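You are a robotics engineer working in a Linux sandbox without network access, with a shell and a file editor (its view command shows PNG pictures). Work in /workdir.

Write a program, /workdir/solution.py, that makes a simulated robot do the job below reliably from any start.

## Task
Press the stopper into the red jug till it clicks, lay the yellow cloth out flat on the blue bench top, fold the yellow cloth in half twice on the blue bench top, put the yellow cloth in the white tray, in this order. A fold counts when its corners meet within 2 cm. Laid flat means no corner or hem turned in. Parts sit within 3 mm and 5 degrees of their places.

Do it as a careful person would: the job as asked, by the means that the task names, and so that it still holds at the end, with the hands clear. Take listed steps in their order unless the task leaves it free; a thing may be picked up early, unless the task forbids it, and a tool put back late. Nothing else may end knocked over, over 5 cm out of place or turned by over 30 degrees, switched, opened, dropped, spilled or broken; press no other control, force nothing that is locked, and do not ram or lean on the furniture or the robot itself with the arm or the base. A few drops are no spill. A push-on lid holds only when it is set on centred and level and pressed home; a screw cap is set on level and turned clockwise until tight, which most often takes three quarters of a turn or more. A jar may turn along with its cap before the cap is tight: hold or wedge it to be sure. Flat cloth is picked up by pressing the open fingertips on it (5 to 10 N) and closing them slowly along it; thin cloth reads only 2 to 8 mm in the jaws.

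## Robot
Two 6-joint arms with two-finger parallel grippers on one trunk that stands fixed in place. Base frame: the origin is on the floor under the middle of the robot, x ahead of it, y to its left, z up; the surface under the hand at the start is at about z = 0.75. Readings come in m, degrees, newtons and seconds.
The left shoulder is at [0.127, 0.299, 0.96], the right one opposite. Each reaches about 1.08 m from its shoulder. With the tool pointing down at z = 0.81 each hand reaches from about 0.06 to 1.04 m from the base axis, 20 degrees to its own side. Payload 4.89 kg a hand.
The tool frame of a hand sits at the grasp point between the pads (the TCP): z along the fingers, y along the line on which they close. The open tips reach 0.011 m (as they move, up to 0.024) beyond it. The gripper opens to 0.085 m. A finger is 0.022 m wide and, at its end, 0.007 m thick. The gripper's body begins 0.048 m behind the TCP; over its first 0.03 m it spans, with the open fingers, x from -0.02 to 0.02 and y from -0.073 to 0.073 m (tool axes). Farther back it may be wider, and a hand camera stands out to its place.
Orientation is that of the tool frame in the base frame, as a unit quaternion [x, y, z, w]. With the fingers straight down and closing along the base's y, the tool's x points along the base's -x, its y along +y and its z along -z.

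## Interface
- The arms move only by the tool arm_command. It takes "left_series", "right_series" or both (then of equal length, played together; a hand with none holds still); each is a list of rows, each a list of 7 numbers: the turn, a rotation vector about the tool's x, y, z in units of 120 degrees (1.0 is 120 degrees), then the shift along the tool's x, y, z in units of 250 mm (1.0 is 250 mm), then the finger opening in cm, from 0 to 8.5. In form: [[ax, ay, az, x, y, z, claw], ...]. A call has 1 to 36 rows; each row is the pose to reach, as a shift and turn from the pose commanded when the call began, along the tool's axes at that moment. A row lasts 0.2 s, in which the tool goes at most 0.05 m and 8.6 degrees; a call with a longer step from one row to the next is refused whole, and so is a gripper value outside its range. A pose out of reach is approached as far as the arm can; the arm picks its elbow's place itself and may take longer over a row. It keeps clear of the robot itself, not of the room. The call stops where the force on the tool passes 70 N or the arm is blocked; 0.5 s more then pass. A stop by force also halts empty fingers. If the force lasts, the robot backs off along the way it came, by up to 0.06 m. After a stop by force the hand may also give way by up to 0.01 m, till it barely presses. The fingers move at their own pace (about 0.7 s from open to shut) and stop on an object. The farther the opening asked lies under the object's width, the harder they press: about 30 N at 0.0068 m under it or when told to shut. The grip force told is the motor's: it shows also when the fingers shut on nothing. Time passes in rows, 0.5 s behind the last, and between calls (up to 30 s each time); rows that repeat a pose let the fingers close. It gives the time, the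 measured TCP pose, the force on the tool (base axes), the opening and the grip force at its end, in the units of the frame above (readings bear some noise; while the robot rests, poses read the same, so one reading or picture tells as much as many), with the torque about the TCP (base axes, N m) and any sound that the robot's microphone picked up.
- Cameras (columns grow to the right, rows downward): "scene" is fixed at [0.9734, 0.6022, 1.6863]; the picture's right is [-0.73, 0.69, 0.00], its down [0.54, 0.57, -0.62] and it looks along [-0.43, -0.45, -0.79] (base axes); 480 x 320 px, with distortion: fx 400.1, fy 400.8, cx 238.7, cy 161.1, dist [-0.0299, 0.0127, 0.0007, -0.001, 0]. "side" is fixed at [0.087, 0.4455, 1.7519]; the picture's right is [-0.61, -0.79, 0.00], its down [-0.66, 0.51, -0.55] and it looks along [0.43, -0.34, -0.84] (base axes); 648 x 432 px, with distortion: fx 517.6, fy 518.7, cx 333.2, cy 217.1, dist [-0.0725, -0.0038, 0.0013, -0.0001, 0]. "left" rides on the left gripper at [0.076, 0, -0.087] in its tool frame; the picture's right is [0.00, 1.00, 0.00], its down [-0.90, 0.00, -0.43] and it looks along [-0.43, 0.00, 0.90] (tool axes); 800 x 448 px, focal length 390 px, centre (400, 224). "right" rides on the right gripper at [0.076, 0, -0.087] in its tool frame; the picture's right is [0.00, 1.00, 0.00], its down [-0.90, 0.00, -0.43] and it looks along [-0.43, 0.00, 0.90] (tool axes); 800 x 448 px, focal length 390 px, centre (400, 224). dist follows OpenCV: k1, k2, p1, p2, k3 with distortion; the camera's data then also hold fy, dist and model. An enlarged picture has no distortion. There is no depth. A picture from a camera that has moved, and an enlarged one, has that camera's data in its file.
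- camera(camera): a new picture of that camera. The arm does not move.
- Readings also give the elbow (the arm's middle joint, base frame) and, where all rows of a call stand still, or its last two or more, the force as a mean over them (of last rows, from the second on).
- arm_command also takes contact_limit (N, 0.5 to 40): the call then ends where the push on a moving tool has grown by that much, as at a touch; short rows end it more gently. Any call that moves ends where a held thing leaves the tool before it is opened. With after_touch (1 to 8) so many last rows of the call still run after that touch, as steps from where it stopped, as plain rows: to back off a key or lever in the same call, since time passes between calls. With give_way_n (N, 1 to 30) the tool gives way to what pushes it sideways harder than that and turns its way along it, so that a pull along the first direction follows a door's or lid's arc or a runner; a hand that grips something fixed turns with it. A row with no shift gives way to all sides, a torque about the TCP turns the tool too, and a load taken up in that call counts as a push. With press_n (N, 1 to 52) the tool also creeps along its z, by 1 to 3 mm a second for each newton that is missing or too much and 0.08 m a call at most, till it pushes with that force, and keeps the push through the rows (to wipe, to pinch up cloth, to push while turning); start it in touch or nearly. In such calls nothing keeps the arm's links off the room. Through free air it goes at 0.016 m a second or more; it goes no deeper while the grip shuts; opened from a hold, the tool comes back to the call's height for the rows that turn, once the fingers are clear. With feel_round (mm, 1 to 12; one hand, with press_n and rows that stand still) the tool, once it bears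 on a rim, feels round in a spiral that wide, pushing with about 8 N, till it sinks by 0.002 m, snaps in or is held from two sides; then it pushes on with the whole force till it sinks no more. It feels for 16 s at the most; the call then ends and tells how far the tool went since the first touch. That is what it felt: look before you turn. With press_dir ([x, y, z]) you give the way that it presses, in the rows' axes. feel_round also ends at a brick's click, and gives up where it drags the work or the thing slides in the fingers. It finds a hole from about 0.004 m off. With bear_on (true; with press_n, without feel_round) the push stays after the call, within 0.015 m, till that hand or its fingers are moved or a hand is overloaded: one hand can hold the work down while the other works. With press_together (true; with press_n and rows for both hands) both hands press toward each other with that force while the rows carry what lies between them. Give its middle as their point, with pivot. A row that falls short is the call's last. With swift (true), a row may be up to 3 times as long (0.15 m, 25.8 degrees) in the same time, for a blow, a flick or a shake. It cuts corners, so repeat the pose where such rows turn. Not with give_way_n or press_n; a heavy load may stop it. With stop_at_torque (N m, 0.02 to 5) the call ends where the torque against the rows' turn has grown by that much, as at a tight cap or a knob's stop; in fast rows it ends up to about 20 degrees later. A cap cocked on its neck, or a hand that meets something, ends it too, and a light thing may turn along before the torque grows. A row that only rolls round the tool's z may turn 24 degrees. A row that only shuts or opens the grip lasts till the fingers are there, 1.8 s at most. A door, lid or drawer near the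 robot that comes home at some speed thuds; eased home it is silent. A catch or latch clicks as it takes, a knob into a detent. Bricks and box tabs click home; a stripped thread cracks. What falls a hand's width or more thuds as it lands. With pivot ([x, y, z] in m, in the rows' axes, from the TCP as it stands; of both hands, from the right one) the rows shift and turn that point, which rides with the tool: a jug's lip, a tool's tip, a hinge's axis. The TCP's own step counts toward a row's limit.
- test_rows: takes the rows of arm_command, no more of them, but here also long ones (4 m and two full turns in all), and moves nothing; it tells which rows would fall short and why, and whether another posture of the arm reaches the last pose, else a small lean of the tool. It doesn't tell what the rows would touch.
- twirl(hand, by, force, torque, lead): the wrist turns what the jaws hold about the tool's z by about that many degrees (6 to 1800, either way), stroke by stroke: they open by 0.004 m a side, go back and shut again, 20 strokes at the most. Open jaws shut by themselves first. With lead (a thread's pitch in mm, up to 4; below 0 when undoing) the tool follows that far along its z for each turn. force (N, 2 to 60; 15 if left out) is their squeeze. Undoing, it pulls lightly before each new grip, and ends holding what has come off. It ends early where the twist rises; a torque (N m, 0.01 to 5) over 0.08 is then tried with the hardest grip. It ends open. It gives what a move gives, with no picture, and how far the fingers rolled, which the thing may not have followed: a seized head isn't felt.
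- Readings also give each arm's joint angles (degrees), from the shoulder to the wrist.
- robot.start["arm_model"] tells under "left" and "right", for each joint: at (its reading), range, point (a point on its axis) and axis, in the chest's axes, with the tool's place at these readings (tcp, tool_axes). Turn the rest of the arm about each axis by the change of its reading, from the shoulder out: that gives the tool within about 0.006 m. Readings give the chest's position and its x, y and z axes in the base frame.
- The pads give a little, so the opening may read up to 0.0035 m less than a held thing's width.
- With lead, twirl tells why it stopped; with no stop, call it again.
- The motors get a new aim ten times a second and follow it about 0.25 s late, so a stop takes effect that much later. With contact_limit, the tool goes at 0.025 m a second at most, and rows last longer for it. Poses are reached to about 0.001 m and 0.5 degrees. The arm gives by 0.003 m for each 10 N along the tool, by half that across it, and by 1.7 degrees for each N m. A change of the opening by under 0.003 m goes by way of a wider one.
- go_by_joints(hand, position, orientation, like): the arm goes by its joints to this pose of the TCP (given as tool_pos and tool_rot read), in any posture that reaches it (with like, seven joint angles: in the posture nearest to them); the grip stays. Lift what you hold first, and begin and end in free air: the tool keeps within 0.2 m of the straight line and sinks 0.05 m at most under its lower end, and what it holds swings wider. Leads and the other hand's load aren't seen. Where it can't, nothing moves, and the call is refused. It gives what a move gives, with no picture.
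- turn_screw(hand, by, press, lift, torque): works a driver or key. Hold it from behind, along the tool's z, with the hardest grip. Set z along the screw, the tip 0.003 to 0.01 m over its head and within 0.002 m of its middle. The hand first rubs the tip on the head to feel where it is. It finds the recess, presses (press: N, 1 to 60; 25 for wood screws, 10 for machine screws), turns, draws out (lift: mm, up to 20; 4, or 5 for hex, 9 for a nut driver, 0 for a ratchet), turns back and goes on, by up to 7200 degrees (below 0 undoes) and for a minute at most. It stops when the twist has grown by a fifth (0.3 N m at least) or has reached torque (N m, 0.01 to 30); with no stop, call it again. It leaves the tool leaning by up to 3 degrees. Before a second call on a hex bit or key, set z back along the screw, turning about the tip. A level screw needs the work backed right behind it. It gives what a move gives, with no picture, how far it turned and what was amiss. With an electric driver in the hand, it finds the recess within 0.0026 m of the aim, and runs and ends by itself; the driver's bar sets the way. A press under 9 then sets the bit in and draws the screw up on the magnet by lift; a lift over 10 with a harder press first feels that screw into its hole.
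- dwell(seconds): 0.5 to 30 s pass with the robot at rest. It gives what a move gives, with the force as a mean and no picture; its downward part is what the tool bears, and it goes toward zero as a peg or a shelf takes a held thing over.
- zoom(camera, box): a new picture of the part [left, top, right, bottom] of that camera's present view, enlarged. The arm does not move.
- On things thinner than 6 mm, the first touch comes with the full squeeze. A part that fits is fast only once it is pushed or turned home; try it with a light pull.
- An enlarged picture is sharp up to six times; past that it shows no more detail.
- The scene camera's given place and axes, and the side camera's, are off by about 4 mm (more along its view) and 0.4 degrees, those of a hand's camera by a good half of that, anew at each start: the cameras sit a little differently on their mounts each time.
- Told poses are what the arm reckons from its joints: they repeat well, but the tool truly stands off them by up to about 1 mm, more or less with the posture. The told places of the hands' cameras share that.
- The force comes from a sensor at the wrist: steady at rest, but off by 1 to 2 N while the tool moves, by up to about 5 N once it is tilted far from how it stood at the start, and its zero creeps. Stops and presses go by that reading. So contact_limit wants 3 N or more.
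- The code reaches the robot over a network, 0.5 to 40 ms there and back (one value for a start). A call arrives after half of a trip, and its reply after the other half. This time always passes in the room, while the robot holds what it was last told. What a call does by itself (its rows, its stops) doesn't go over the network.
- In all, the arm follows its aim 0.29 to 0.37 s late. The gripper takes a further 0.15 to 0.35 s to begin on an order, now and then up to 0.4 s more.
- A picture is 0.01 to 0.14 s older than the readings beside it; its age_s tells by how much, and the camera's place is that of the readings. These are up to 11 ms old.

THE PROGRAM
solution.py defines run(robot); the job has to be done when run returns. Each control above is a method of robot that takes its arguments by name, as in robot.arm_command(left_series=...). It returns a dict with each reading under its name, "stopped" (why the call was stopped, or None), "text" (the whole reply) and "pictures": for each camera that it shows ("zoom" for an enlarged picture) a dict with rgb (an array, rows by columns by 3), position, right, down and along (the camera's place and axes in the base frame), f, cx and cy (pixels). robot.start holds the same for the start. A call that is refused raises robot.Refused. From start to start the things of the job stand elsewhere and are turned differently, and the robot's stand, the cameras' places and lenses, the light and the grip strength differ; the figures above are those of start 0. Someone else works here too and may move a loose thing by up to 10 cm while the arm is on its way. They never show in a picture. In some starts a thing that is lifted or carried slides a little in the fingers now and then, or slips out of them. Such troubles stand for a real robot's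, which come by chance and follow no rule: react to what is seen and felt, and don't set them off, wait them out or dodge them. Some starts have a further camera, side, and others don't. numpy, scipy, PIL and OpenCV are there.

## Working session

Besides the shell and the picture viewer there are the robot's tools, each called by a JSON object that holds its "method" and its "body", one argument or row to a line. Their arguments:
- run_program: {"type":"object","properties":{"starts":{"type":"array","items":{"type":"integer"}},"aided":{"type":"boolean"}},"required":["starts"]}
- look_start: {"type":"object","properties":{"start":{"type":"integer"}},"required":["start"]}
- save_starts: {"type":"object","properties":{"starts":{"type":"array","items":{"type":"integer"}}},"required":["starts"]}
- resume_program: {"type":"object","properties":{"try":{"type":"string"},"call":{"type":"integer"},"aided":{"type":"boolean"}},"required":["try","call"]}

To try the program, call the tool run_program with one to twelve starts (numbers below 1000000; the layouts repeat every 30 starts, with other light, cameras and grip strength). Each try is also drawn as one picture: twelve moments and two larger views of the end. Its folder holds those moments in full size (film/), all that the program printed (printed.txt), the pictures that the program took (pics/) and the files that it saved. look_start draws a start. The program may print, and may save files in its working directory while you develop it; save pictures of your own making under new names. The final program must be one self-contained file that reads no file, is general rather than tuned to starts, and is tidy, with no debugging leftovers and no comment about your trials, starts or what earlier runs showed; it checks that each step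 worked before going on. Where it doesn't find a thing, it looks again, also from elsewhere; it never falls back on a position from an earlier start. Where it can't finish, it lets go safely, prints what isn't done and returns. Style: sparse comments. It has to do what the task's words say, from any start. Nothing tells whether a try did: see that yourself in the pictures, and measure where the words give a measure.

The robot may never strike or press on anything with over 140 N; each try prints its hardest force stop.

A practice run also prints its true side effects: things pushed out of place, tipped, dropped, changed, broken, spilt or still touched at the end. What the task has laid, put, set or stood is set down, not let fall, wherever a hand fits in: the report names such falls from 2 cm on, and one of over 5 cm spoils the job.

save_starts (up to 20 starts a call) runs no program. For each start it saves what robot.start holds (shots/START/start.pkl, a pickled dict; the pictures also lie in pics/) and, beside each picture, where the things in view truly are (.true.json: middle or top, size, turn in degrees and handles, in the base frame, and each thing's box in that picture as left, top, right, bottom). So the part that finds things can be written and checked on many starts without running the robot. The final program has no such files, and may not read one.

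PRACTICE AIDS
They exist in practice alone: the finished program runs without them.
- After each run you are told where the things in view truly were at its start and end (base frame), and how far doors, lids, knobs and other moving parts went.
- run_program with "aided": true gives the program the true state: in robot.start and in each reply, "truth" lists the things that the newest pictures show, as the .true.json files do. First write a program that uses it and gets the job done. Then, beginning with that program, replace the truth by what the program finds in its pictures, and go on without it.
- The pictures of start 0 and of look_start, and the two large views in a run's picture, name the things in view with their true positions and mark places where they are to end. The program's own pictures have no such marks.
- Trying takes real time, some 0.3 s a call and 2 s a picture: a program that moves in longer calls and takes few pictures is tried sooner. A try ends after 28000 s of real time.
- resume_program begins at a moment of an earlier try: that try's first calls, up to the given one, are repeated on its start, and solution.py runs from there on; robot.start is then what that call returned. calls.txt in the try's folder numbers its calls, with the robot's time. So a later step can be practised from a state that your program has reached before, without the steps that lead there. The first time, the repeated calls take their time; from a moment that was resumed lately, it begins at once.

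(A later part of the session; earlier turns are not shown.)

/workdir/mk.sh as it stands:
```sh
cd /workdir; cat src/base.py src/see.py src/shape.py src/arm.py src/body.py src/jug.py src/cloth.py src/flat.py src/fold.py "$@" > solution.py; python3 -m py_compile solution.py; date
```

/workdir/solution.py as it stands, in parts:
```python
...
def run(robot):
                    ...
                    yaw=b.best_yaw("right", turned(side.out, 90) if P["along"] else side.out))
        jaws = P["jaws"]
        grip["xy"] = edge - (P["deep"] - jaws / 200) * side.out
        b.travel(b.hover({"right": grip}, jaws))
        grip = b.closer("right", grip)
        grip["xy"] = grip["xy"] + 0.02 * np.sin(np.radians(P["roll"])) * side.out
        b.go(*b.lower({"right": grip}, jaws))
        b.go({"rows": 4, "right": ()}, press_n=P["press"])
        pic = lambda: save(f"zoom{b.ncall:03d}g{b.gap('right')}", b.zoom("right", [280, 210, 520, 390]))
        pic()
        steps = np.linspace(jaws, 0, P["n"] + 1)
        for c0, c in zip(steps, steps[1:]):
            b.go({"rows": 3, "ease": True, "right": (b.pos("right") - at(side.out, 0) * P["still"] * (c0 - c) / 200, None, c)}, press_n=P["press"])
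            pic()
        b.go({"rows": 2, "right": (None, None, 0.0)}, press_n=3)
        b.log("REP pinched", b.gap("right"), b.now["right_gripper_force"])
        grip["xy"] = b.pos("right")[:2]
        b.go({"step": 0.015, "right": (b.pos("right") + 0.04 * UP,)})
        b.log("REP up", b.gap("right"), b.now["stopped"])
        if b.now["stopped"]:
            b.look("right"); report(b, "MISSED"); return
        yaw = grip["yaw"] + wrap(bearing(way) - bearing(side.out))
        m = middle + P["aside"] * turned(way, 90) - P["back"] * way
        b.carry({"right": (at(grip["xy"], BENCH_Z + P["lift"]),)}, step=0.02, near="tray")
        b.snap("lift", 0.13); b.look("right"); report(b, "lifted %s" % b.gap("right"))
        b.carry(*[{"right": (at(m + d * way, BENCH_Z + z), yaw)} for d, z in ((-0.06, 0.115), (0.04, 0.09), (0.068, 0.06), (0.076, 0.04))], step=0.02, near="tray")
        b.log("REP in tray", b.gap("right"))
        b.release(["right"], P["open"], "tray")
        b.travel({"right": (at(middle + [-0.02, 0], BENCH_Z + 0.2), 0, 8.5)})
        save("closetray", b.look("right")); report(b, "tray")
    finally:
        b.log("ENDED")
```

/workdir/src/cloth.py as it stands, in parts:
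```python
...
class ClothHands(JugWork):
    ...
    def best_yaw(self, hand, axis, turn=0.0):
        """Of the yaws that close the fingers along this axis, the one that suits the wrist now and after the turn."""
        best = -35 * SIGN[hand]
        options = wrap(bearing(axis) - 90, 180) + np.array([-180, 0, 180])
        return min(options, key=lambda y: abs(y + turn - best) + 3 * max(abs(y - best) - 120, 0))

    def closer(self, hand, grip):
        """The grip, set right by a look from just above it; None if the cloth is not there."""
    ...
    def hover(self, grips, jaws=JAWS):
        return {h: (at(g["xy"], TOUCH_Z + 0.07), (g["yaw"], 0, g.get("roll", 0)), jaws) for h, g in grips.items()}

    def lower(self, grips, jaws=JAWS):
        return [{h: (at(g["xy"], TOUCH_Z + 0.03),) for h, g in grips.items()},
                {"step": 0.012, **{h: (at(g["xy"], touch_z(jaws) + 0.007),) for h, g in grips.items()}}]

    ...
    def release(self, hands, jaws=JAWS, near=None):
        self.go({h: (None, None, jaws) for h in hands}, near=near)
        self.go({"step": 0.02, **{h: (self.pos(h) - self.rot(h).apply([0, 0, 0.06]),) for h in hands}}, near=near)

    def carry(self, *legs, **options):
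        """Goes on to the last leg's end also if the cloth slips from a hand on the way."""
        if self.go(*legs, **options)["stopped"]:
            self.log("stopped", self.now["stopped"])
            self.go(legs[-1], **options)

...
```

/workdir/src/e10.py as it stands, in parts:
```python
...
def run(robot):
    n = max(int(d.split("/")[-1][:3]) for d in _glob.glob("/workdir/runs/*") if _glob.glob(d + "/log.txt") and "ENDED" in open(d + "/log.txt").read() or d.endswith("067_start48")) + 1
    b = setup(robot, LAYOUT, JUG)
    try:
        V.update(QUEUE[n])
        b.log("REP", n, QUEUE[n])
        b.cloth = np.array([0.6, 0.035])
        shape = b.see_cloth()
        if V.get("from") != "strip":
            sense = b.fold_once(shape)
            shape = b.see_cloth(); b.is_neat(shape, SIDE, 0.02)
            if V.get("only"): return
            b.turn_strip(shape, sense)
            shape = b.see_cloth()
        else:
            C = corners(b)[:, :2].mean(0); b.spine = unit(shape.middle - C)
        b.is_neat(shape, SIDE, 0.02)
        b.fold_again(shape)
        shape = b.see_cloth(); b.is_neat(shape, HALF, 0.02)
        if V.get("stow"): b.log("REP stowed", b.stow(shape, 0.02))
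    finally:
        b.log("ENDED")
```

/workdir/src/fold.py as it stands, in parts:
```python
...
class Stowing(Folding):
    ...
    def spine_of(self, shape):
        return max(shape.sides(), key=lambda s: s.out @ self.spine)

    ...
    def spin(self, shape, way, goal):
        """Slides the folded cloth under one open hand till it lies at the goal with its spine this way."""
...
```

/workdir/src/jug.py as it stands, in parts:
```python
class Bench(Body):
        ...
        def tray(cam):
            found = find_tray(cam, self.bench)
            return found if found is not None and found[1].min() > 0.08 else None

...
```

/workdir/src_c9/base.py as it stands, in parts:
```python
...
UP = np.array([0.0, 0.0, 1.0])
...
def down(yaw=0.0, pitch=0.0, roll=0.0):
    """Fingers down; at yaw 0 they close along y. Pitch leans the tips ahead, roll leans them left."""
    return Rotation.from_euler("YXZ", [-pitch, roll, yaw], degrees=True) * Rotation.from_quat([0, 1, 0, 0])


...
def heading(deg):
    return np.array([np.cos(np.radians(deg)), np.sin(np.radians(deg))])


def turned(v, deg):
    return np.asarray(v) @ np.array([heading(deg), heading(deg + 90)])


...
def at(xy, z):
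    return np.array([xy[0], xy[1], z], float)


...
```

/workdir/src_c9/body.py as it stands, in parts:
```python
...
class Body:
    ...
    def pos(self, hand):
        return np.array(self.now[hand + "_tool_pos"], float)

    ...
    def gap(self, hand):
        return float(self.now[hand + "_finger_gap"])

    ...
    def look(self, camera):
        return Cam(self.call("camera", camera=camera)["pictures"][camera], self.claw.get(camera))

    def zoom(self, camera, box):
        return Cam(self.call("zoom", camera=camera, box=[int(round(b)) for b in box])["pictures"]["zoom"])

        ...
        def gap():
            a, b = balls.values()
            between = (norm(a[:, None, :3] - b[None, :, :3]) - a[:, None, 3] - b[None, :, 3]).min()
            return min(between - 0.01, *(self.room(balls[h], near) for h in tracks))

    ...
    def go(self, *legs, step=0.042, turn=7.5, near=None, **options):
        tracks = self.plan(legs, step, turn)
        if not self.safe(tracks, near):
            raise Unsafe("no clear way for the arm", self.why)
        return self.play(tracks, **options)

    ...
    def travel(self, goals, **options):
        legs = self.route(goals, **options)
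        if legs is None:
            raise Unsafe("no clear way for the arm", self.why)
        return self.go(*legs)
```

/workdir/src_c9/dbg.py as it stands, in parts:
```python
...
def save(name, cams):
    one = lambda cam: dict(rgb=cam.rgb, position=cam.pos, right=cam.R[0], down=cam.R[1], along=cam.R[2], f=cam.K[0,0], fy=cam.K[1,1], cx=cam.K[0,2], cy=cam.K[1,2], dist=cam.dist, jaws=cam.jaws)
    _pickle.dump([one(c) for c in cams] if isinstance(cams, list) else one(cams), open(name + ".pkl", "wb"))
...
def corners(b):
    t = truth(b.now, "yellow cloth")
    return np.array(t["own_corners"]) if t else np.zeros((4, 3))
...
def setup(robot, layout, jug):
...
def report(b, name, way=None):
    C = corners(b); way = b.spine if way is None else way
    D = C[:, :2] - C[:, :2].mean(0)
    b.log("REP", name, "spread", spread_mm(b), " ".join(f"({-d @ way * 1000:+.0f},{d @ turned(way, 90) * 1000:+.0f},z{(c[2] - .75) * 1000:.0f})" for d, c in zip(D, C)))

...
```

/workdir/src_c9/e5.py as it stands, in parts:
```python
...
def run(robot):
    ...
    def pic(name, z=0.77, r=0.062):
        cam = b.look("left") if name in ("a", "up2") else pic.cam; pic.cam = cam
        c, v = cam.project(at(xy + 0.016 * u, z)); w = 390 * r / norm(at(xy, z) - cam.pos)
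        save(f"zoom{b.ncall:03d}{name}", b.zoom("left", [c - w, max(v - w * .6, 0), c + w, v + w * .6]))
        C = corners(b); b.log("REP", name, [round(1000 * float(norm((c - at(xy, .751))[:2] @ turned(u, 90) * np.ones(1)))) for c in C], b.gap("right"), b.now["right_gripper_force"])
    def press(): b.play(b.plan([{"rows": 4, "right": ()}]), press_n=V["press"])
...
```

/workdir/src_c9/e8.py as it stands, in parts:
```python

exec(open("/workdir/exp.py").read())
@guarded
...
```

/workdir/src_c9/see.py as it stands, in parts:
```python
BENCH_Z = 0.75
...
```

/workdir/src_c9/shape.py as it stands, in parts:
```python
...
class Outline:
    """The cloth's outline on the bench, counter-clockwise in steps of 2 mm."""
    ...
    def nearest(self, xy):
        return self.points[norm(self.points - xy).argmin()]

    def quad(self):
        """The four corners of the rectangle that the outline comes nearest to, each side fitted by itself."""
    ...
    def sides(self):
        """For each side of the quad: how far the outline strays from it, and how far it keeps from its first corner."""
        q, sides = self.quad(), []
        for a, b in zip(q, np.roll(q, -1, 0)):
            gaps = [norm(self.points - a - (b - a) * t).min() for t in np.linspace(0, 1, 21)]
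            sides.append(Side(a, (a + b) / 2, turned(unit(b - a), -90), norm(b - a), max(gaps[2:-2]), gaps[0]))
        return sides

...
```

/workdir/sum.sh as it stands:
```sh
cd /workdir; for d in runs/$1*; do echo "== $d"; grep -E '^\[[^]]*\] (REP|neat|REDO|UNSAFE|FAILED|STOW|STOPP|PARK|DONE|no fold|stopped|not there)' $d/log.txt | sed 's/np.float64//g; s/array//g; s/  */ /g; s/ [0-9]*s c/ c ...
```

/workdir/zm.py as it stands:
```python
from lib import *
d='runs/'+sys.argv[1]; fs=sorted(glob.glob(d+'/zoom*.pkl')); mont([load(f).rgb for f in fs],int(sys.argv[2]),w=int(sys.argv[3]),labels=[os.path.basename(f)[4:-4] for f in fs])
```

{"method": "resume_program", "body": {
  "try": "072_start50",
  "call": 183,
  "aided": true
}}

```text
start 50: the program ran to its end; ended at 405 s after 24 calls; force stops 0; side effects: none; picture: runs/075_start50/film.png
truly, at the start (base frame, m): small red jug middle [0.624, 0.325, 0.842], turned -104.0 degrees; small black stopper middle [0.569, 0.443, 0.77], turned 169.0 degrees; yellow cloth middle [0.847, 0.359, 0.769], its own corners [[0.748, 0.396, 0.759], [0.822, 0.29, 0.751], [0.834, 0.233, 0.752], [0.895, 0.393, 0.751]], 30% lying open; blue bench top top [0.825, 0.03, 0.75], turned -90.0 degrees; tray top [0.695, -0.29, 0.754], turned -90.0 degrees
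truly, at the end (base frame, m): small red jug middle [0.546, 0.577, 0.842], turned -104.0 degrees; small black stopper middle [0.543, 0.565, 0.931], turned 169.0 degrees; yellow cloth middle [0.689, -0.298, 0.758], its own corners [[0.761, -0.216, 0.755], [0.755, -0.206, 0.756], [0.756, -0.205, 0.76], [0.76, -0.232, 0.761]], 25% lying open; blue bench top top [0.825, 0.03, 0.75], turned -90.0 degrees; tray top [0.695, -0.29, 0.754], turned -90.0 degrees; white tray middle [0.695, -0.29, 0.766], turned -90.0 degrees
```

```bash
cd /workdir; sh sum.sh 075; grep -E "press_n" runs/075*/log.txt | sed 's/  */ /g' | cut -c1-170; python3 zm.py 075_start50 3 500; grep -n "def mont" -A12 lib.py | head -20
```

```text
== runs/075_start50
[380.0 c0] REP 75 {'deep': 0.04, 'jaws': 5.0, 'roll': 5, 'press': 7, 'back': 0.015}
[380.0 c1] REP before spread 18 (-8,-1,z1) (+6,-6,z2) (+7,-0,z2) (-6,+7,z3)
[392.8 c15] REP pinched 0.0049 13.1
[394.7 c16] REP up 0.0023 None
[395.9 c19] REP lifted 0.0023 spread 26 (-4,+0,z1) (+9,-5,z2) (+10,+0,z5) (-15,+4,z7)
[400.4 c20] REP in tray 0.0023
[404.9 c24] REP tray spread 27 (-1,+3,z5) (+9,-3,z6) (+10,-2,z10) (-17,+2,z11)
 c5 t386.0 {'press_n': 7} r:4 p[ 0.7012 -0.0856 0.7733] a[-1. 0. 4.] f[-1.9 -0.7 8.7] g0.0508 1.5 
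 c7 t387.3 {'press_n': 7} r:3 p[ 0.7017 -0.0808 0.7746] a[-0. 0. 4.] f[-0.2 -6.1 8.3] g0.0389 3.7 
 c9 t388.6 {'press_n': 7} r:3 p[ 0.7014 -0.0739 0.7754] a[-1. 0. 4.] f[ 0.9 -4.8 8.8] g0.0249 1.8 
 c11 t389.8 {'press_n': 7} r:3 p[ 0.7019 -0.0669 0.7758] a[-1. -0. 5.] f[ 1.1 -3.1 7.2] g0.0139 5.3 
 c13 t391.7 {'press_n': 7} r:3 p[ 0.7015 -0.0609 0.7758] a[-1. 0. 5.] f[ 0.7 -2. 7.2] g0.0055 14.8 
 c15 t392.8 {'press_n': 3} r:2 p[ 0.7017 -0.0612 0.776 ] a[-1. 0. 5.] f[ 1. -0.8 3.3] g0.0049 13.1 
20:def mont(ims, cols, out='/workdir/v/a.jpg', w=None, labels=None):
21-    ims=[i if i.ndim==3 else np.dstack([i]*3) for i in ims]
22-    if w: ims=[cv2.resize(i,(w,int(i.shape[0]*w/i.shape[1])),interpolation=cv2.INTER_AREA if i.shape[1]>w else cv2.INTER_CUBIC) for i in ims]
23-    H=max(i.shape[0] for i in ims); W=max(i.shape[1] for i in ims)
24-    rows=(len(ims)+cols-1)//cols
25-    M=np.zeros((rows*H,cols*W,3),np.uint8)
26-    for k,i in enumerate(ims):
27-        i=np.ascontiguousarray(i).copy()
28-        if labels: cv2.putText(i,str(labels[k]),(4,16),0,0.5,(255,255,255),1,cv2.LINE_AA)
29-        M[k//cols*H:k//cols*H+i.shape[0],k%cols*W:k%cols*W+i.shape[1]]=i
30-    cv2.imwrite(out,M[:,:,::-1],[cv2.IMWRITE_JPEG_QUALITY,90])
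31-def truths(d):
32-    T={}
```

View /workdir/v/a.jpg

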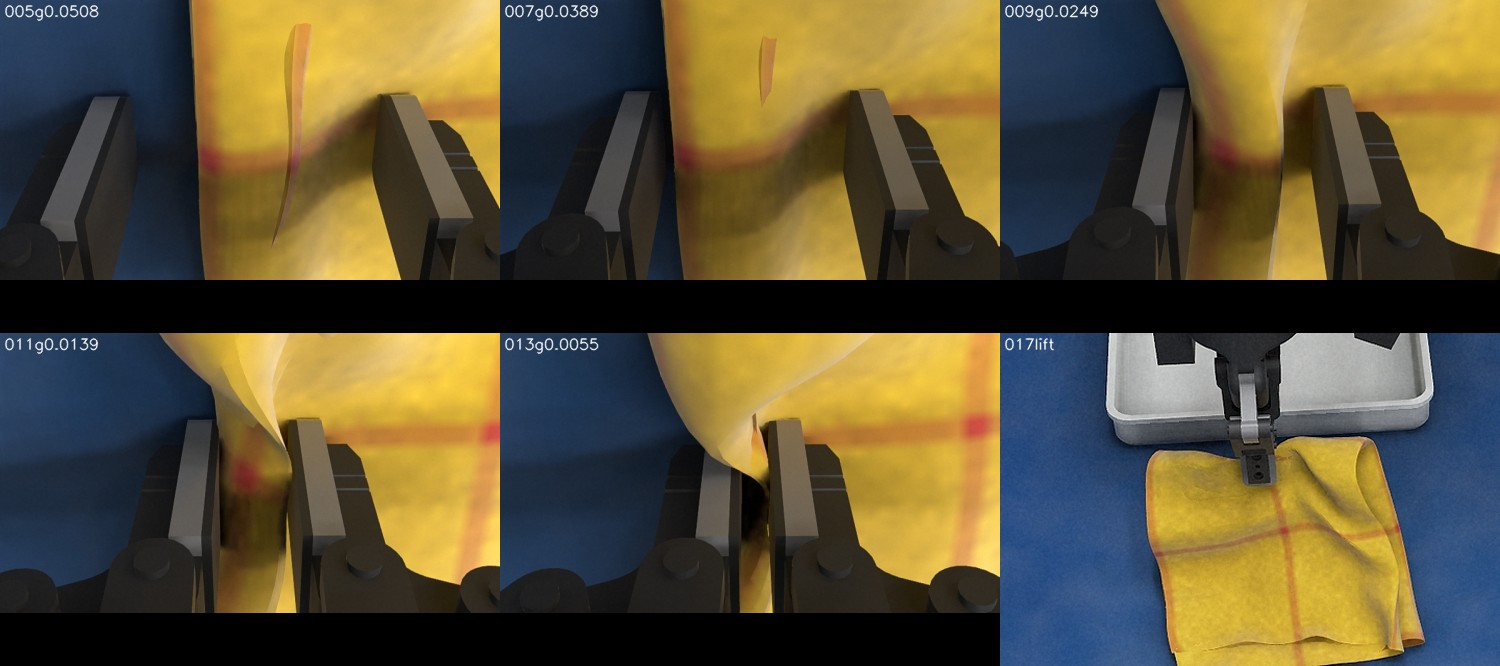

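```bash
cd /workdir; cat > src/e12.py <<'EOF'

import glob as _glob
exec(open("/workdir/exp.py").read())
def run_no():
    return max([BASE] + [int(d.split("/")[-1][:3]) for d in _glob.glob("/workdir/runs/*") if _glob.glob(d + "/log.txt") and "ENDED" in open(d + "/log.txt").read()]) + 1
@guarded
def run(robot):
    n = run_no()
    P = dict(phi=45, jaws=2.5, deep=0.012, clear=0.0005, lift=0.11, open=2.5, away=0.03, follow=0.0, aside=0.0, end=35); P.update(QUEUE[n])
    b = setup(robot, LAYOUT, JUG)
    try:
        b.log("REP", n, QUEUE[n])
        b.claw = dict(left=8.5, right=8.5)
        b.tray = (np.array(TRAY), np.array([.12, .12]), 0.0, True)
        b.spine = heading(-90)
        shape = Outline([b.look("right")], corners(b)[:, :2].mean(0) + [0, -0.08], 0.32, b.bench)
        report(b, "before")
        side, middle, way = b.spine_of(shape), b.tray[0], heading(-90)
        edge = side.middle + P["aside"] * turned(side.out, 90)
        if P["away"]:
            b.spin(shape, way, shape.quad().mean(0) - P["away"] * way); edge = edge - P["away"] * way
        yaw = b.best_yaw("right", side.out)
        grip = dict(edge=edge, out=side.out, xy=edge, yaw=yaw)
        b.travel(b.hover({"right": grip}, 4.5))
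        edge = b.closer("right", grip)["xy"]
        phi, w = P["phi"], P["jaws"]
        def pose(xy, z, w, phi=phi):
            r = down(yaw, 0, phi)
            return (at(xy, BENCH_Z + z + 0.007 * np.sin(np.radians(phi))) + r.apply([0, w / 200, -0.0245 + 0.012 * (w / 8.5) ** 2]), (yaw, 0, phi), w)
        pic = lambda: save(f"zoom{b.ncall:03d}g{b.gap('right')}", b.zoom("right", [280, 210, 520, 390]))
        b.go({"right": pose(edge + 0.015 * way, 0.04, w)}, {"right": pose(edge + 0.012 * way, 0.006, w), "step": 0.012}, {"right": pose(edge + 0.012 * way, P["clear"], w), "rest": 1})
        pic()
        b.go({"right": pose(edge - P["deep"] * way, P["clear"], w), "step": 0.006, "rest": 1})
        pic()
        p0 = b.pos("right"); p1 = pose(edge - P["deep"] * way, P["clear"], 0)[0]
        for t in (0.5, 1):
            b.go({"rows": 3, "ease": True, "right": (p0 + (p1 - p0) * t * P["follow"], None, w * (1 - t))})
            pic()
        b.go({"rows": 2, "right": (None, None, 0.0)})
        b.log("REP pinched", b.gap("right"), b.now["right_gripper_force"])
        b.go({"step": 0.015, "right": (b.pos("right") + 0.04 * UP,)})
        b.log("REP up", b.gap("right"), b.now["stopped"])
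        if b.now["stopped"]:
            b.look("right"); report(b, "MISSED"); return
        m = middle + P["aside"] * turned(way, 90)
        b.carry({"right": pose(edge + 0.02 * way, P["lift"] - 0.025, 0, 20)}, step=0.02, near="tray")
        b.snap("lift", 0.13); b.look("right"); report(b, "lifted %s" % b.gap("right"))
        b.carry(*[{"right": pose(m + d * way, z - 0.025, 0, a)} for d, z, a in ((-0.06, 0.115, 10), (0.04, 0.09, 10), (0.068, 0.06, 10), (0.076, 0.04, 10))], step=0.02, near="tray")
        b.log("REP in tray", b.gap("right"))
        b.release(["right"], P["open"], "tray")
        b.travel({"right": (at(middle + [-0.02, 0], BENCH_Z + 0.2), 0, 8.5)})
        save("closetray", b.look("right")); report(b, "tray")
    finally:
        b.log("ENDED")
EOF
cat > exp.py <<'EOF'
BASE = 75
LAYOUT, JUG, TRAY = 20, (0.55, 0.56), (0.696, -0.293)
QUEUE = {76: dict()}
EOF
sh mk.sh src/dbg.py src/e12.py
```

```text
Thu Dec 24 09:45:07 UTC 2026
```

{"method": "resume_program", "body": {
  "try": "072_start50",
  "call": 183,
  "aided": true
}}

```text
start 50: the program ran to its end; ended at 419 s after 23 calls; force stops 0; side effects: pc cloth is still touched; picture: runs/076_start50/film.png
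truly, at the start (base frame, m): small red jug middle [0.624, 0.325, 0.842], turned -104.0 degrees; small black stopper middle [0.569, 0.443, 0.77], turned 169.0 degrees; yellow cloth middle [0.847, 0.359, 0.769], its own corners [[0.748, 0.396, 0.759], [0.822, 0.29, 0.751], [0.834, 0.233, 0.752], [0.895, 0.393, 0.751]], 30% lying open; blue bench top top [0.825, 0.03, 0.75], turned -90.0 degrees; tray top [0.695, -0.29, 0.754], turned -90.0 degrees
truly, at the end (base frame, m): small red jug middle [0.546, 0.577, 0.842], turned -104.0 degrees; small black stopper middle [0.543, 0.565, 0.931], turned 169.0 degrees; yellow cloth middle [0.7, -0.304, 0.758], its own corners [[0.775, -0.233, 0.755], [0.772, -0.223, 0.755], [0.78, -0.222, 0.755], [0.782, -0.233, 0.756]], 25% lying open; blue bench top top [0.825, 0.03, 0.75], turned -90.0 degrees; tray top [0.695, -0.288, 0.754], turned -90.0 degrees; white tray middle [0.695, -0.288, 0.766], turned -90.0 degrees; box of wipes middle [1.105, -0.45, 0.785], turned -86.0 degrees
EXC
```

```bash
cd /workdir; sh sum.sh 076; grep -E " r:" runs/076*/log.txt | sed 's/  */ /g' | cut -c1-150 | sed -n '7,14p'; python3 zm.py 076_start50 3 500
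```

```text
== runs/076_start50
[380.0 c0] REP 76 {}
[380.0 c1] REP before spread 18 (-8,-1,z1) (+6,-6,z2) (+7,-0,z2) (-6,+7,z3)
[409.9 c17] REP pinched 0.0023 21.7
[411.1 c18] REP up 0.0023 None
[412.5 c21] REP lifted 0.0023 spread 17 (-8,-1,z1) (+6,-6,z1) (+7,+0,z1) (-6,+6,z2)
[416.9 c22] REP in tray 0.0023
    self.go({"step": 0.02, **{h: (self.pos(h) - self.rot(h).apply([0, 0, 0.06]),) for h in hands}}, near=near)
    ~~~~~~~^^^^^^^^^^^^^^^^^^^^^^^^^^^^^^^^^^^^^^^^^^^^^^^^^^^^^^^^^^^^^^^^^^^^^^^^^^^^^^^^^^^^^^^^^^^^^^^^^^^
  File "solution.py", line 631, in go
    raise Unsafe("no clear way for the arm", self.why)
<run_path>.Unsafe: ('no clear way for the arm', ('gap', np.float64(0.0052778011314661335), [np.float64(0.0052778011314661335)], ((array([ 0.6975, -0.3806,  0.8339]), array([-0.8873, -0.3836,  9.8729]), 2.5),)))
 c9 t396.6 {} r:12 p[ 0.7017 -0.0895 0.782 ] a[-1. 0. 44.] f[ 1.7 -1.1 1.2] g0.0252 0.2 
 c11 t398.3 {} r:5 p[ 0.7004 -0.0666 0.7802] a[-1. -0. 46.] f[ 1.5 -2.2 1.3] g0.0249 0.0 
 c13 t406.1 {} r:3 p[ 0.701 -0.0659 0.7792] a[-1. -0. 46.] f[ 1.5 -0.4 -2.4] g0.0128 0.1 
 c15 t408.8 {} r:3 p[ 0.7 -0.067 0.7805] a[-1. -0. 46.] f[ 1.9 -0.5 -1.8] g0.0023 21.7 
 c17 t409.9 {} r:2 p[ 0.7 -0.0671 0.7804] a[-1. -0. 46.] f[ 1.8 -0.1 -1.7] g0.0023 21.7 
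 c18 t411.1 {} r:3 p[ 0.6999 -0.0668 0.8208] a[-1. -0. 46.] f[ 1.5 -0.2 -3. ] g0.0023 21.6 
 c19 t412.5 {} r:4 p[ 0.7013 -0.0979 0.8607] a[-1. 0. 20.] f[ 1.4 -0.5 -1.6] g0.0023 21.6 
 c22 t416.9 {} r:18 p[ 0.697 -0.3738 0.7935] a[-1. -0. 10.] f[0.8 0.9 5.4] g0.0023 21.8 
```

View /workdir/v/a.jpg

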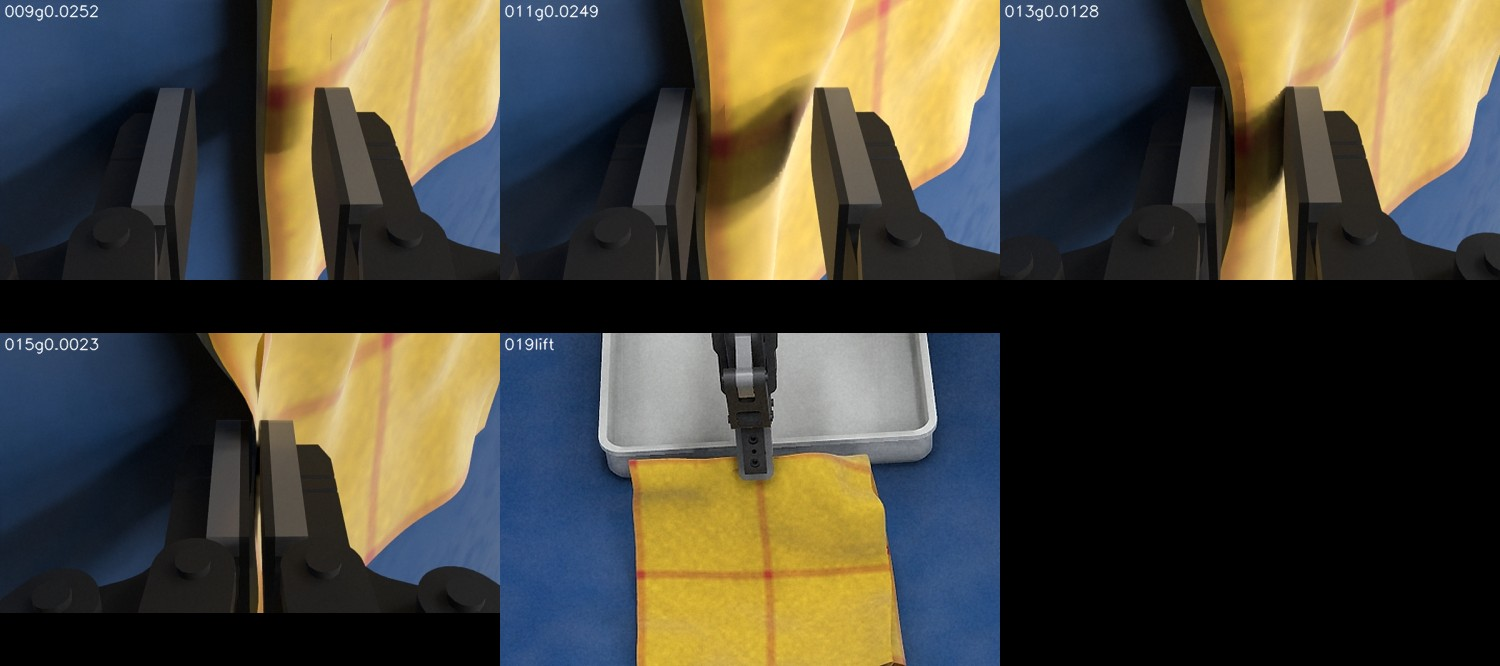

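```bash
cd /workdir; python3 - <<'EOF'
s=open('src/e12.py').read()
s=s.replace('''        b.carry(*[{"right": pose(m + d * way, z - 0.025, 0, a)} for d, z, a in ((-0.06, 0.115, 10), (0.04, 0.09, 10), (0.068, 0.06, 10), (0.076, 0.04, 10))], step=0.02, near="tray")
''','''        for d, z, a in ((-0.06, 0.115, 10), (0.0, 0.1, 10), (0.03, 0.09, 10), (0.055, 0.06, 10), (0.064, 0.04, 10)):
            b.carry({"right": pose(m + d * way, z - 0.025, 0, a)}, step=0.02, near="tray")
            b.look("right"); report(b, "at %s" % d)
''')
s=s.replace('''        if P["away"]:
''','''        if P.get("draw"):
            C = corners(b)[:, :2]; lat = turned(side.out, 90); lat = lat * np.sign((C.mean(0) - shape.middle) @ lat)
            far = max(shape.sides(), key=lambda s: -s.out @ side.out)
            tip = far.middle + lat * (far.length / 2 - P["inset"]); tip = tip + far.out * ((shape.nearest(tip) - tip) @ far.out)
            w0, w1 = P["draw"]
            grip = dict(xy=tip - far.out * (P["fence"] + w0 / 200), yaw=b.best_yaw("right", far.out), roll=0)
            b.travel(b.hover({"right": grip}, w0)); b.go(*b.lower({"right": grip}, w0))
            b.go({"rows": 4, "right": ()}, press_n=P["press"])
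            save(f"zoom{b.ncall:03d}", b.zoom("right", [220, 150, 580, 420]))
            b.go({"rows": 4, "ease": True, "right": (b.pos("right") + at(far.out, 0) * (w0 - w1) / 200, None, w1)}, press_n=P["press"])
            save(f"zoom{b.ncall:03d}", b.zoom("right", [220, 150, 580, 420]))
            b.go({"right": (b.pos("right") + 0.08 * UP,)}, step=0.02)
            save(f"zoom{b.ncall:03d}", b.zoom("right", [220, 90, 580, 360])); report(b, "drawn")
            return
        if P["away"]:
''')
s=s.replace("        pic()\n","").replace("            pic()\n","").replace("            b.go({\"rows\": 2, \"right\": (None, None, 0.0)})","        b.go({\"rows\": 2, \"right\": (None, None, 0.0)})")
open('src/e12.py','w').write(s)
EOF
cat > exp.py <<'EOF'
BASE = 76
LAYOUT, JUG, TRAY = 20, (0.55, 0.56), (0.696, -0.293)
QUEUE = {77: dict(), 78: dict(draw=(6.0, 4.6), fence=0.003, inset=0.035, press=4)}
EOF
sh mk.sh src/dbg.py src/e12.py
```

```text
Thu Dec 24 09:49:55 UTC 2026
```

{"method": "resume_program", "body": {
  "try": "072_start50",
  "call": 183,
  "aided": true
}}

```text
start 50: the program ran to its end; ended at 427 s after 31 calls; force stops 0; side effects: none; picture: runs/077_start50/film.png
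truly, at the start (base frame, m): small red jug middle [0.624, 0.325, 0.842], turned -104.0 degrees; small black stopper middle [0.569, 0.443, 0.77], turned 169.0 degrees; yellow cloth middle [0.847, 0.359, 0.769], its own corners [[0.748, 0.396, 0.759], [0.822, 0.29, 0.751], [0.834, 0.233, 0.752], [0.895, 0.393, 0.751]], 30% lying open; blue bench top top [0.825, 0.03, 0.75], turned -90.0 degrees; tray top [0.695, -0.29, 0.754], turned -90.0 degrees
truly, at the end (base frame, m): small red jug middle [0.546, 0.577, 0.842], turned -104.0 degrees; small black stopper middle [0.543, 0.565, 0.931], turned 169.0 degrees; yellow cloth middle [0.705, -0.28, 0.758], its own corners [[0.786, -0.214, 0.755], [0.785, -0.206, 0.755], [0.793, -0.207, 0.755], [0.793, -0.218, 0.757]], 26% lying open; blue bench top top [0.825, 0.03, 0.75], turned -90.0 degrees; tray top [0.695, -0.29, 0.754], turned -90.0 degrees; white tray middle [0.695, -0.29, 0.766], turned -90.0 degrees
```

{"method": "resume_program", "body": {
  "try": "072_start50",
  "call": 183,
  "aided": true
}}

```text
start 50: the program ran to its end; ended at 389 s after 9 calls; force stops 0; side effects: none; picture: runs/078_start50/film.png
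truly, at the start (base frame, m): small red jug middle [0.624, 0.325, 0.842], turned -104.0 degrees; small black stopper middle [0.569, 0.443, 0.77], turned 169.0 degrees; yellow cloth middle [0.847, 0.359, 0.769], its own corners [[0.748, 0.396, 0.759], [0.822, 0.29, 0.751], [0.834, 0.233, 0.752], [0.895, 0.393, 0.751]], 30% lying open; blue bench top top [0.825, 0.03, 0.75], turned -90.0 degrees; tray top [0.695, -0.29, 0.754], turned -90.0 degrees
truly, at the end (base frame, m): small red jug middle [0.546, 0.577, 0.842], turned -104.0 degrees; small black stopper middle [0.543, 0.565, 0.931], turned 169.0 degrees; yellow cloth middle [0.7, -0.003, 0.754], its own corners [[0.765, 0.078, 0.751], [0.76, 0.087, 0.751], [0.765, 0.089, 0.752], [0.773, 0.075, 0.753]], 26% lying open; blue bench top top [0.825, 0.03, 0.75], turned -90.0 degrees; tray top [0.695, -0.29, 0.754], turned -90.0 degrees; white tray middle [0.695, -0.29, 0.766], turned -90.0 degrees
```

```bash
cd /workdir; sh sum.sh 077; sh sum.sh 078; python3 zm.py 078_start50 3 500
```

```text
== runs/077_start50
[380.0 c0] REP 77 {}
[380.0 c1] REP before spread 18 (-8,-1,z1) (+6,-6,z2) (+7,-0,z2) (-6,+7,z3)
[412.1 c13] REP pinched 0.002 9.1
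[413.4 c14] REP up 0.002 None
[414.8 c17] REP lifted 0.002 spread 19 (-8,-2,z1) (+8,-5,z2) (+8,+2,z2) (-8,+6,z3)
[417.1 c19] REP at -0.06 spread 17 (-8,-3,z1) (+6,-5,z1) (+8,+2,z1) (-6,+6,z4)
[418.6 c21] REP at 0.0 spread 15 (-2,-3,z5) (+5,-4,z5) (+5,+4,z8) (-7,+4,z8)
[419.6 c23] REP at 0.03 spread 13 (-2,-3,z5) (+5,-3,z6) (+5,+4,z6) (-6,+4,z7)
[420.7 c25] REP at 0.055 spread 15 (-2,-4,z5) (+5,-4,z5) (+5,+4,z5) (-7,+4,z7)
[421.8 c27] REP at 0.064 spread 14 (-3,-3,z5) (+5,-4,z5) (+5,+4,z5) (-7,+4,z6)
[421.8 c27] REP in tray 0.0023
[427.0 c31] REP tray spread 15 (-3,-3,z5) (+5,-4,z5) (+4,+4,z5) (-7,+4,z7)
== runs/078_start50
[380.0 c0] REP 78 {'draw': (6.0, 4.6), 'fence': 0.003, 'inset': 0.035, 'press': 4}
[380.0 c1] REP before spread 18 (-8,-1,z1) (+6,-6,z2) (+7,-0,z2) (-6,+7,z3)
[389.1 c9] REP drawn spread 18 (-4,-1,z1) (+5,-6,z1) (+7,-1,z2) (-7,+7,z3)
```

View /workdir/v/a.jpg

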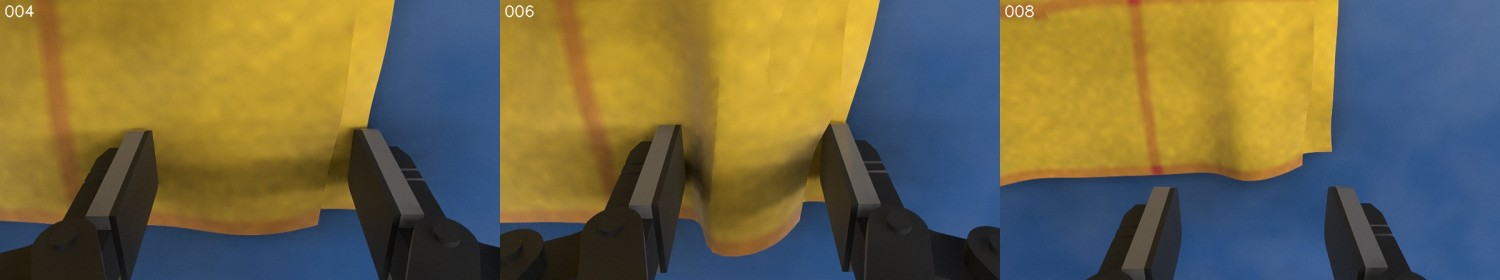

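```bash
cd /workdir; for s in 49 53 51; do echo == $s; awk '/\] fold /{n++} n==2' runs/072_start$s/log.txt | sed 's/np.float64//g; s/array//g; s/  */ /g' | grep -E "press_n|pinched|lifted|REP|stripe" | sed 's/p\[[0-9. -]* \([0-9.]*\) *\]/z\1/g; s/a\[[^]]*\]//g' | cut -c1-170 | head -24; done
```

```text
== 49
[332.3 531s c163] stripe left -0.006284910963702594 0.006000000000000002
[332.3 532s c164] stripe right 0.00899083718526538 -0.011
 c166 t336.6 {'press_n': 9} l:6 z  f[-0.7 -0.8 13.3] g0.062 3.3 r:6 z0.7702  f[ 0.5 1.1 10.9] g0.0616 3.4 
 c167 t338.3 {'press_n': 9} l:2 z  f[-0.9 -0.4 11.7] g0.042 3.1 r:2 z0.7737  f[ 1. -0.4 11.6] g0.042 2.2 
 c168 t340.2 {'press_n': 9} l:2 z0.7749  f[-1.9 0.2 10.5] g0.0212 1.6 r:2 z0.7759  f[-0.2 1. 8. ] g0.0196 1.4 
 c169 t346.7 {'press_n': 9} l:2 z  f[-2.4 -0.2 9.1] g0.004 11.1 r:2 z  f[-0.1 1.1 8.5] g0.012 31.7 
[346.7 585s c169] REP stuck [0.004, 0.012]
 c172 t352.7 {'press_n': 9} r:6 z0.7746  f[-0.8 0.9 10.4] g0.0364 2.3 
 c173 t355.3 {'press_n': 9} r:2 z0.7757  f[-0.5 0.7 8.2] g0.024 0.3 
 c174 t357.9 {'press_n': 9} r:2 z  f[-1.1 -1.5 8.7] g0.014 7.2 
 c175 t360.1 {'press_n': 9} r:2 z  f[-0.5 0.7 8. ] g0.0124 31.2 
[360.1 630s c175] REP stuck [0.004, 0.0124]
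 c178 t366.1 {'press_n': 9} r:6 z0.7746  f[-0.5 0.5 9.3] g0.0364 1.7 
 c179 t368.0 {'press_n': 9} r:2 z0.7757  f[-0.3 0.5 9.4] g0.0236 1.9 
 c180 t370.4 {'press_n': 9} r:2 z0.7759  f[-0.3 0.9 9.9] g0.014 7.2 
 c181 t372.4 {'press_n': 9} r:2 z0.776  f[-1.5 -0.7 11. ] g0.012 30.9 
[372.4 669s c181] pinched [(0.004, 10.2), (0.012, 30.9)] []
[373.6 674s c182] lifted [(0.0036, 9.8), (0.012, 31.2)] None
[377.4 693s c184] REP hang [0.0036, 0.012] (+10,-34,z-183) (+20,-13,z-182) (-2,-77,z-158) (+18,-93,z-133) w134 [-2.5 -1.4 3.1]
[382.0 719s c187] REP down (+147,-39,z-19) (+166,-20,z-21) (+124,-91,z-34) (+129,-101,z-34) w132 [-1.9 -0.6 3.3]
[389.3 733s c191] REP seen spread 89 (+4,-24,z17) (+21,-44,z14) (-15,+30,z1) (-9,+39,z1)
== 53
[379.4 644s c178] stripe left -0.009514280165652346 0.005
[379.4 646s c179] stripe right 0.007774296707902081 0.0
 c181 t384.5 {'press_n': 9} l:6 z0.7693  f[ 0.7 -0.2 9. ] g0.0648 3.0 r:6 z0.7687  f[-0.7 1.4 10.5] g0.0648 2.6 
 c182 t386.8 {'press_n': 9} l:2 z0.7738  f[-1.1 0.1 8.5] g0.0425 2.3 r:2 z  f[-0.7 0.9 10.1] g0.0432 2.6 
 c183 t388.9 {'press_n': 9} l:2 z0.7758  f[-0.8 0. 9.7] g0.0216 1.7 r:2 z0.7752  f[-0.6 1.3 9.3] g0.0204 1.8 
 c184 t395.4 {'press_n': 9} l:2 z0.7761  f[-0.4 0.3 9.8] g0.0041 9.2 r:2 z0.7753  f[1.3 0.7 9.2] g0.0036 8.7 
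[395.4 710s c184] pinched [(0.0041, 9.2), (0.0036, 8.7)] []
[396.7 719s c185] lifted [(0.0041, 9.2), (0.0031, 8.4)] None
[400.6 741s c187] REP hang [0.0041, 0.0031] (+2,+89,z-149) (+1,+61,z-163) (+17,+92,z-133) (+32,+88,z-128) w134 [-0.8 -1.3 -0.9]
[405.3 763s c190] REP down (+127,+101,z-30) (+157,+75,z-35) (+123,+105,z-31) (+126,+97,z-25) w134 [-1.4 -1.8 -0.5]
[412.6 774s c194] REP seen spread 43 (-7,-7,z6) (+21,+21,z1) (-9,-10,z5) (-7,-3,z11)
[415.3 776s c196] REP pack spread 43 (-7,-7,z6) (+21,+21,z1) (-9,-10,z5) (-7,-3,z11)
 c201 t426.3 {'press_n': 4} r:4 z0.7633  f[-0.2 0.5 2.8] g0.0852 1.6 
 c202 t430.8 {'press_n': 4} r:19 z0.7631  f[-1.1 1.4 4.5] g0.0852 1.6 
[436.1 809s c205] REP seen spread 44 (-6,-8,z6) (+21,+21,z1) (-9,-11,z5) (-7,-3,z11)
== 51
[278.0 465s c131] stripe left -0.005666587623923471 0.005999999999999999
[278.0 466s c132] stripe right 0.017293656822443243 -0.011
 c134 t282.6 {'press_n': 9} l:6 z0.7693  f[ 0.7 -1. 10.9] g0.0636 3.2 r:6 z0.7687  f[-0.6 1.6 9.5] g0.064 2.9 
 c135 t285.0 {'press_n': 9} l:2 z0.7735  f[ 1.1 -1.1 8.9] g0.0432 2.6 r:2 z0.7734  f[0.4 1.3 8.7] g0.0416 1.4 
 c136 t287.3 {'press_n': 9} l:2 z0.7758  f[ 1.7 -0.1 9.1] g0.0216 0.9 r:2 z0.7753  f[-0.5 1.5 9.2] g0.0196 1.6 
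 c137 t290.4 {'press_n': 9} l:2 z0.7759  f[-0.1 -2. 7.6] g0.0029 39.9 r:2 z0.7754  f[1. 0.5 8.9] g0.0116 38.5 
[290.4 508s c137] REP stuck [0.0029, 0.0116]
 c140 t296.2 {'press_n': 9} r:6 z  f[-0.1 1.5 9.4] g0.0376 1.4 
 c141 t297.9 {'press_n': 9} r:2 z0.7752  f[-0.7 1.6 9. ] g0.0244 0.8 
 c142 t299.9 {'press_n': 9} r:2 z0.7756  f[-0.2 0.5 7.7] g0.0133 6.4 
 c143 t301.2 {'press_n': 9} r:2 z0.7756  f[1.1 0.9 7.3] g0.0068 26.0 
[301.2 551s c143] pinched [(0.0029, 39.8), (0.0068, 26.0)] []
[302.5 557s c144] lifted [(0.0023, 40.6), (0.0064, 25.0)] None
[306.3 576s c146] REP hang [0.0029, 0.0036] (+24,-82,z-151) (+9,-77,z-153) (+7,-82,z-151) (+23,-88,z-131) w135 [0.1 0.6 1.2]
[311.0 596s c149] REP down (+145,-91,z-32) (+143,-88,z-35) (+128,-94,z-35) (+126,-95,z-33) w134 [0.9 0.6 1.1]
[318.8 611s c153] REP seen spread 19 (+10,-2,z4) (+7,-5,z1) (-7,+3,z1) (-8,+4,z3)
[321.6 613s c155] REP pack spread 19 (+10,-2,z4) (+7,-5,z1) (-7,+3,z1) (-8,+4,z3)
 c160 t332.5 {'press_n': 4} r:4 z0.7624  f[-0.5 0.8 2.9] g0.0852 0.5 
 c161 t337.2 {'press_n': 4} r:20 z0.7623  f[-1. 1.8 5.9] g0.0855 2.0 
[342.5 657s c164] REP seen spread 19 (+10,-2,z4) (+6,-5,z1) (-8,+3,z1) (-8,+4,z3)
 c168 t350.7 {'press_n': 7} r:6 z0.7739  f[0.2 2.7 8.8] g0.0348 1.8 
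 c169 t352.2 {'press_n': 7} r:2 z0.7749  f[0.3 2.4 6.3] g0.0227 1.2 
 c170 t353.6 {'press_n': 7} r:2 z0.7756  f[1.4 1. 5.9] g0.0112 4.0 
 c171 t359.9 {'press_n': 7} r:2 z0.7758  f[-0.5 0.8 7. ] g0.0088 15.6 
```

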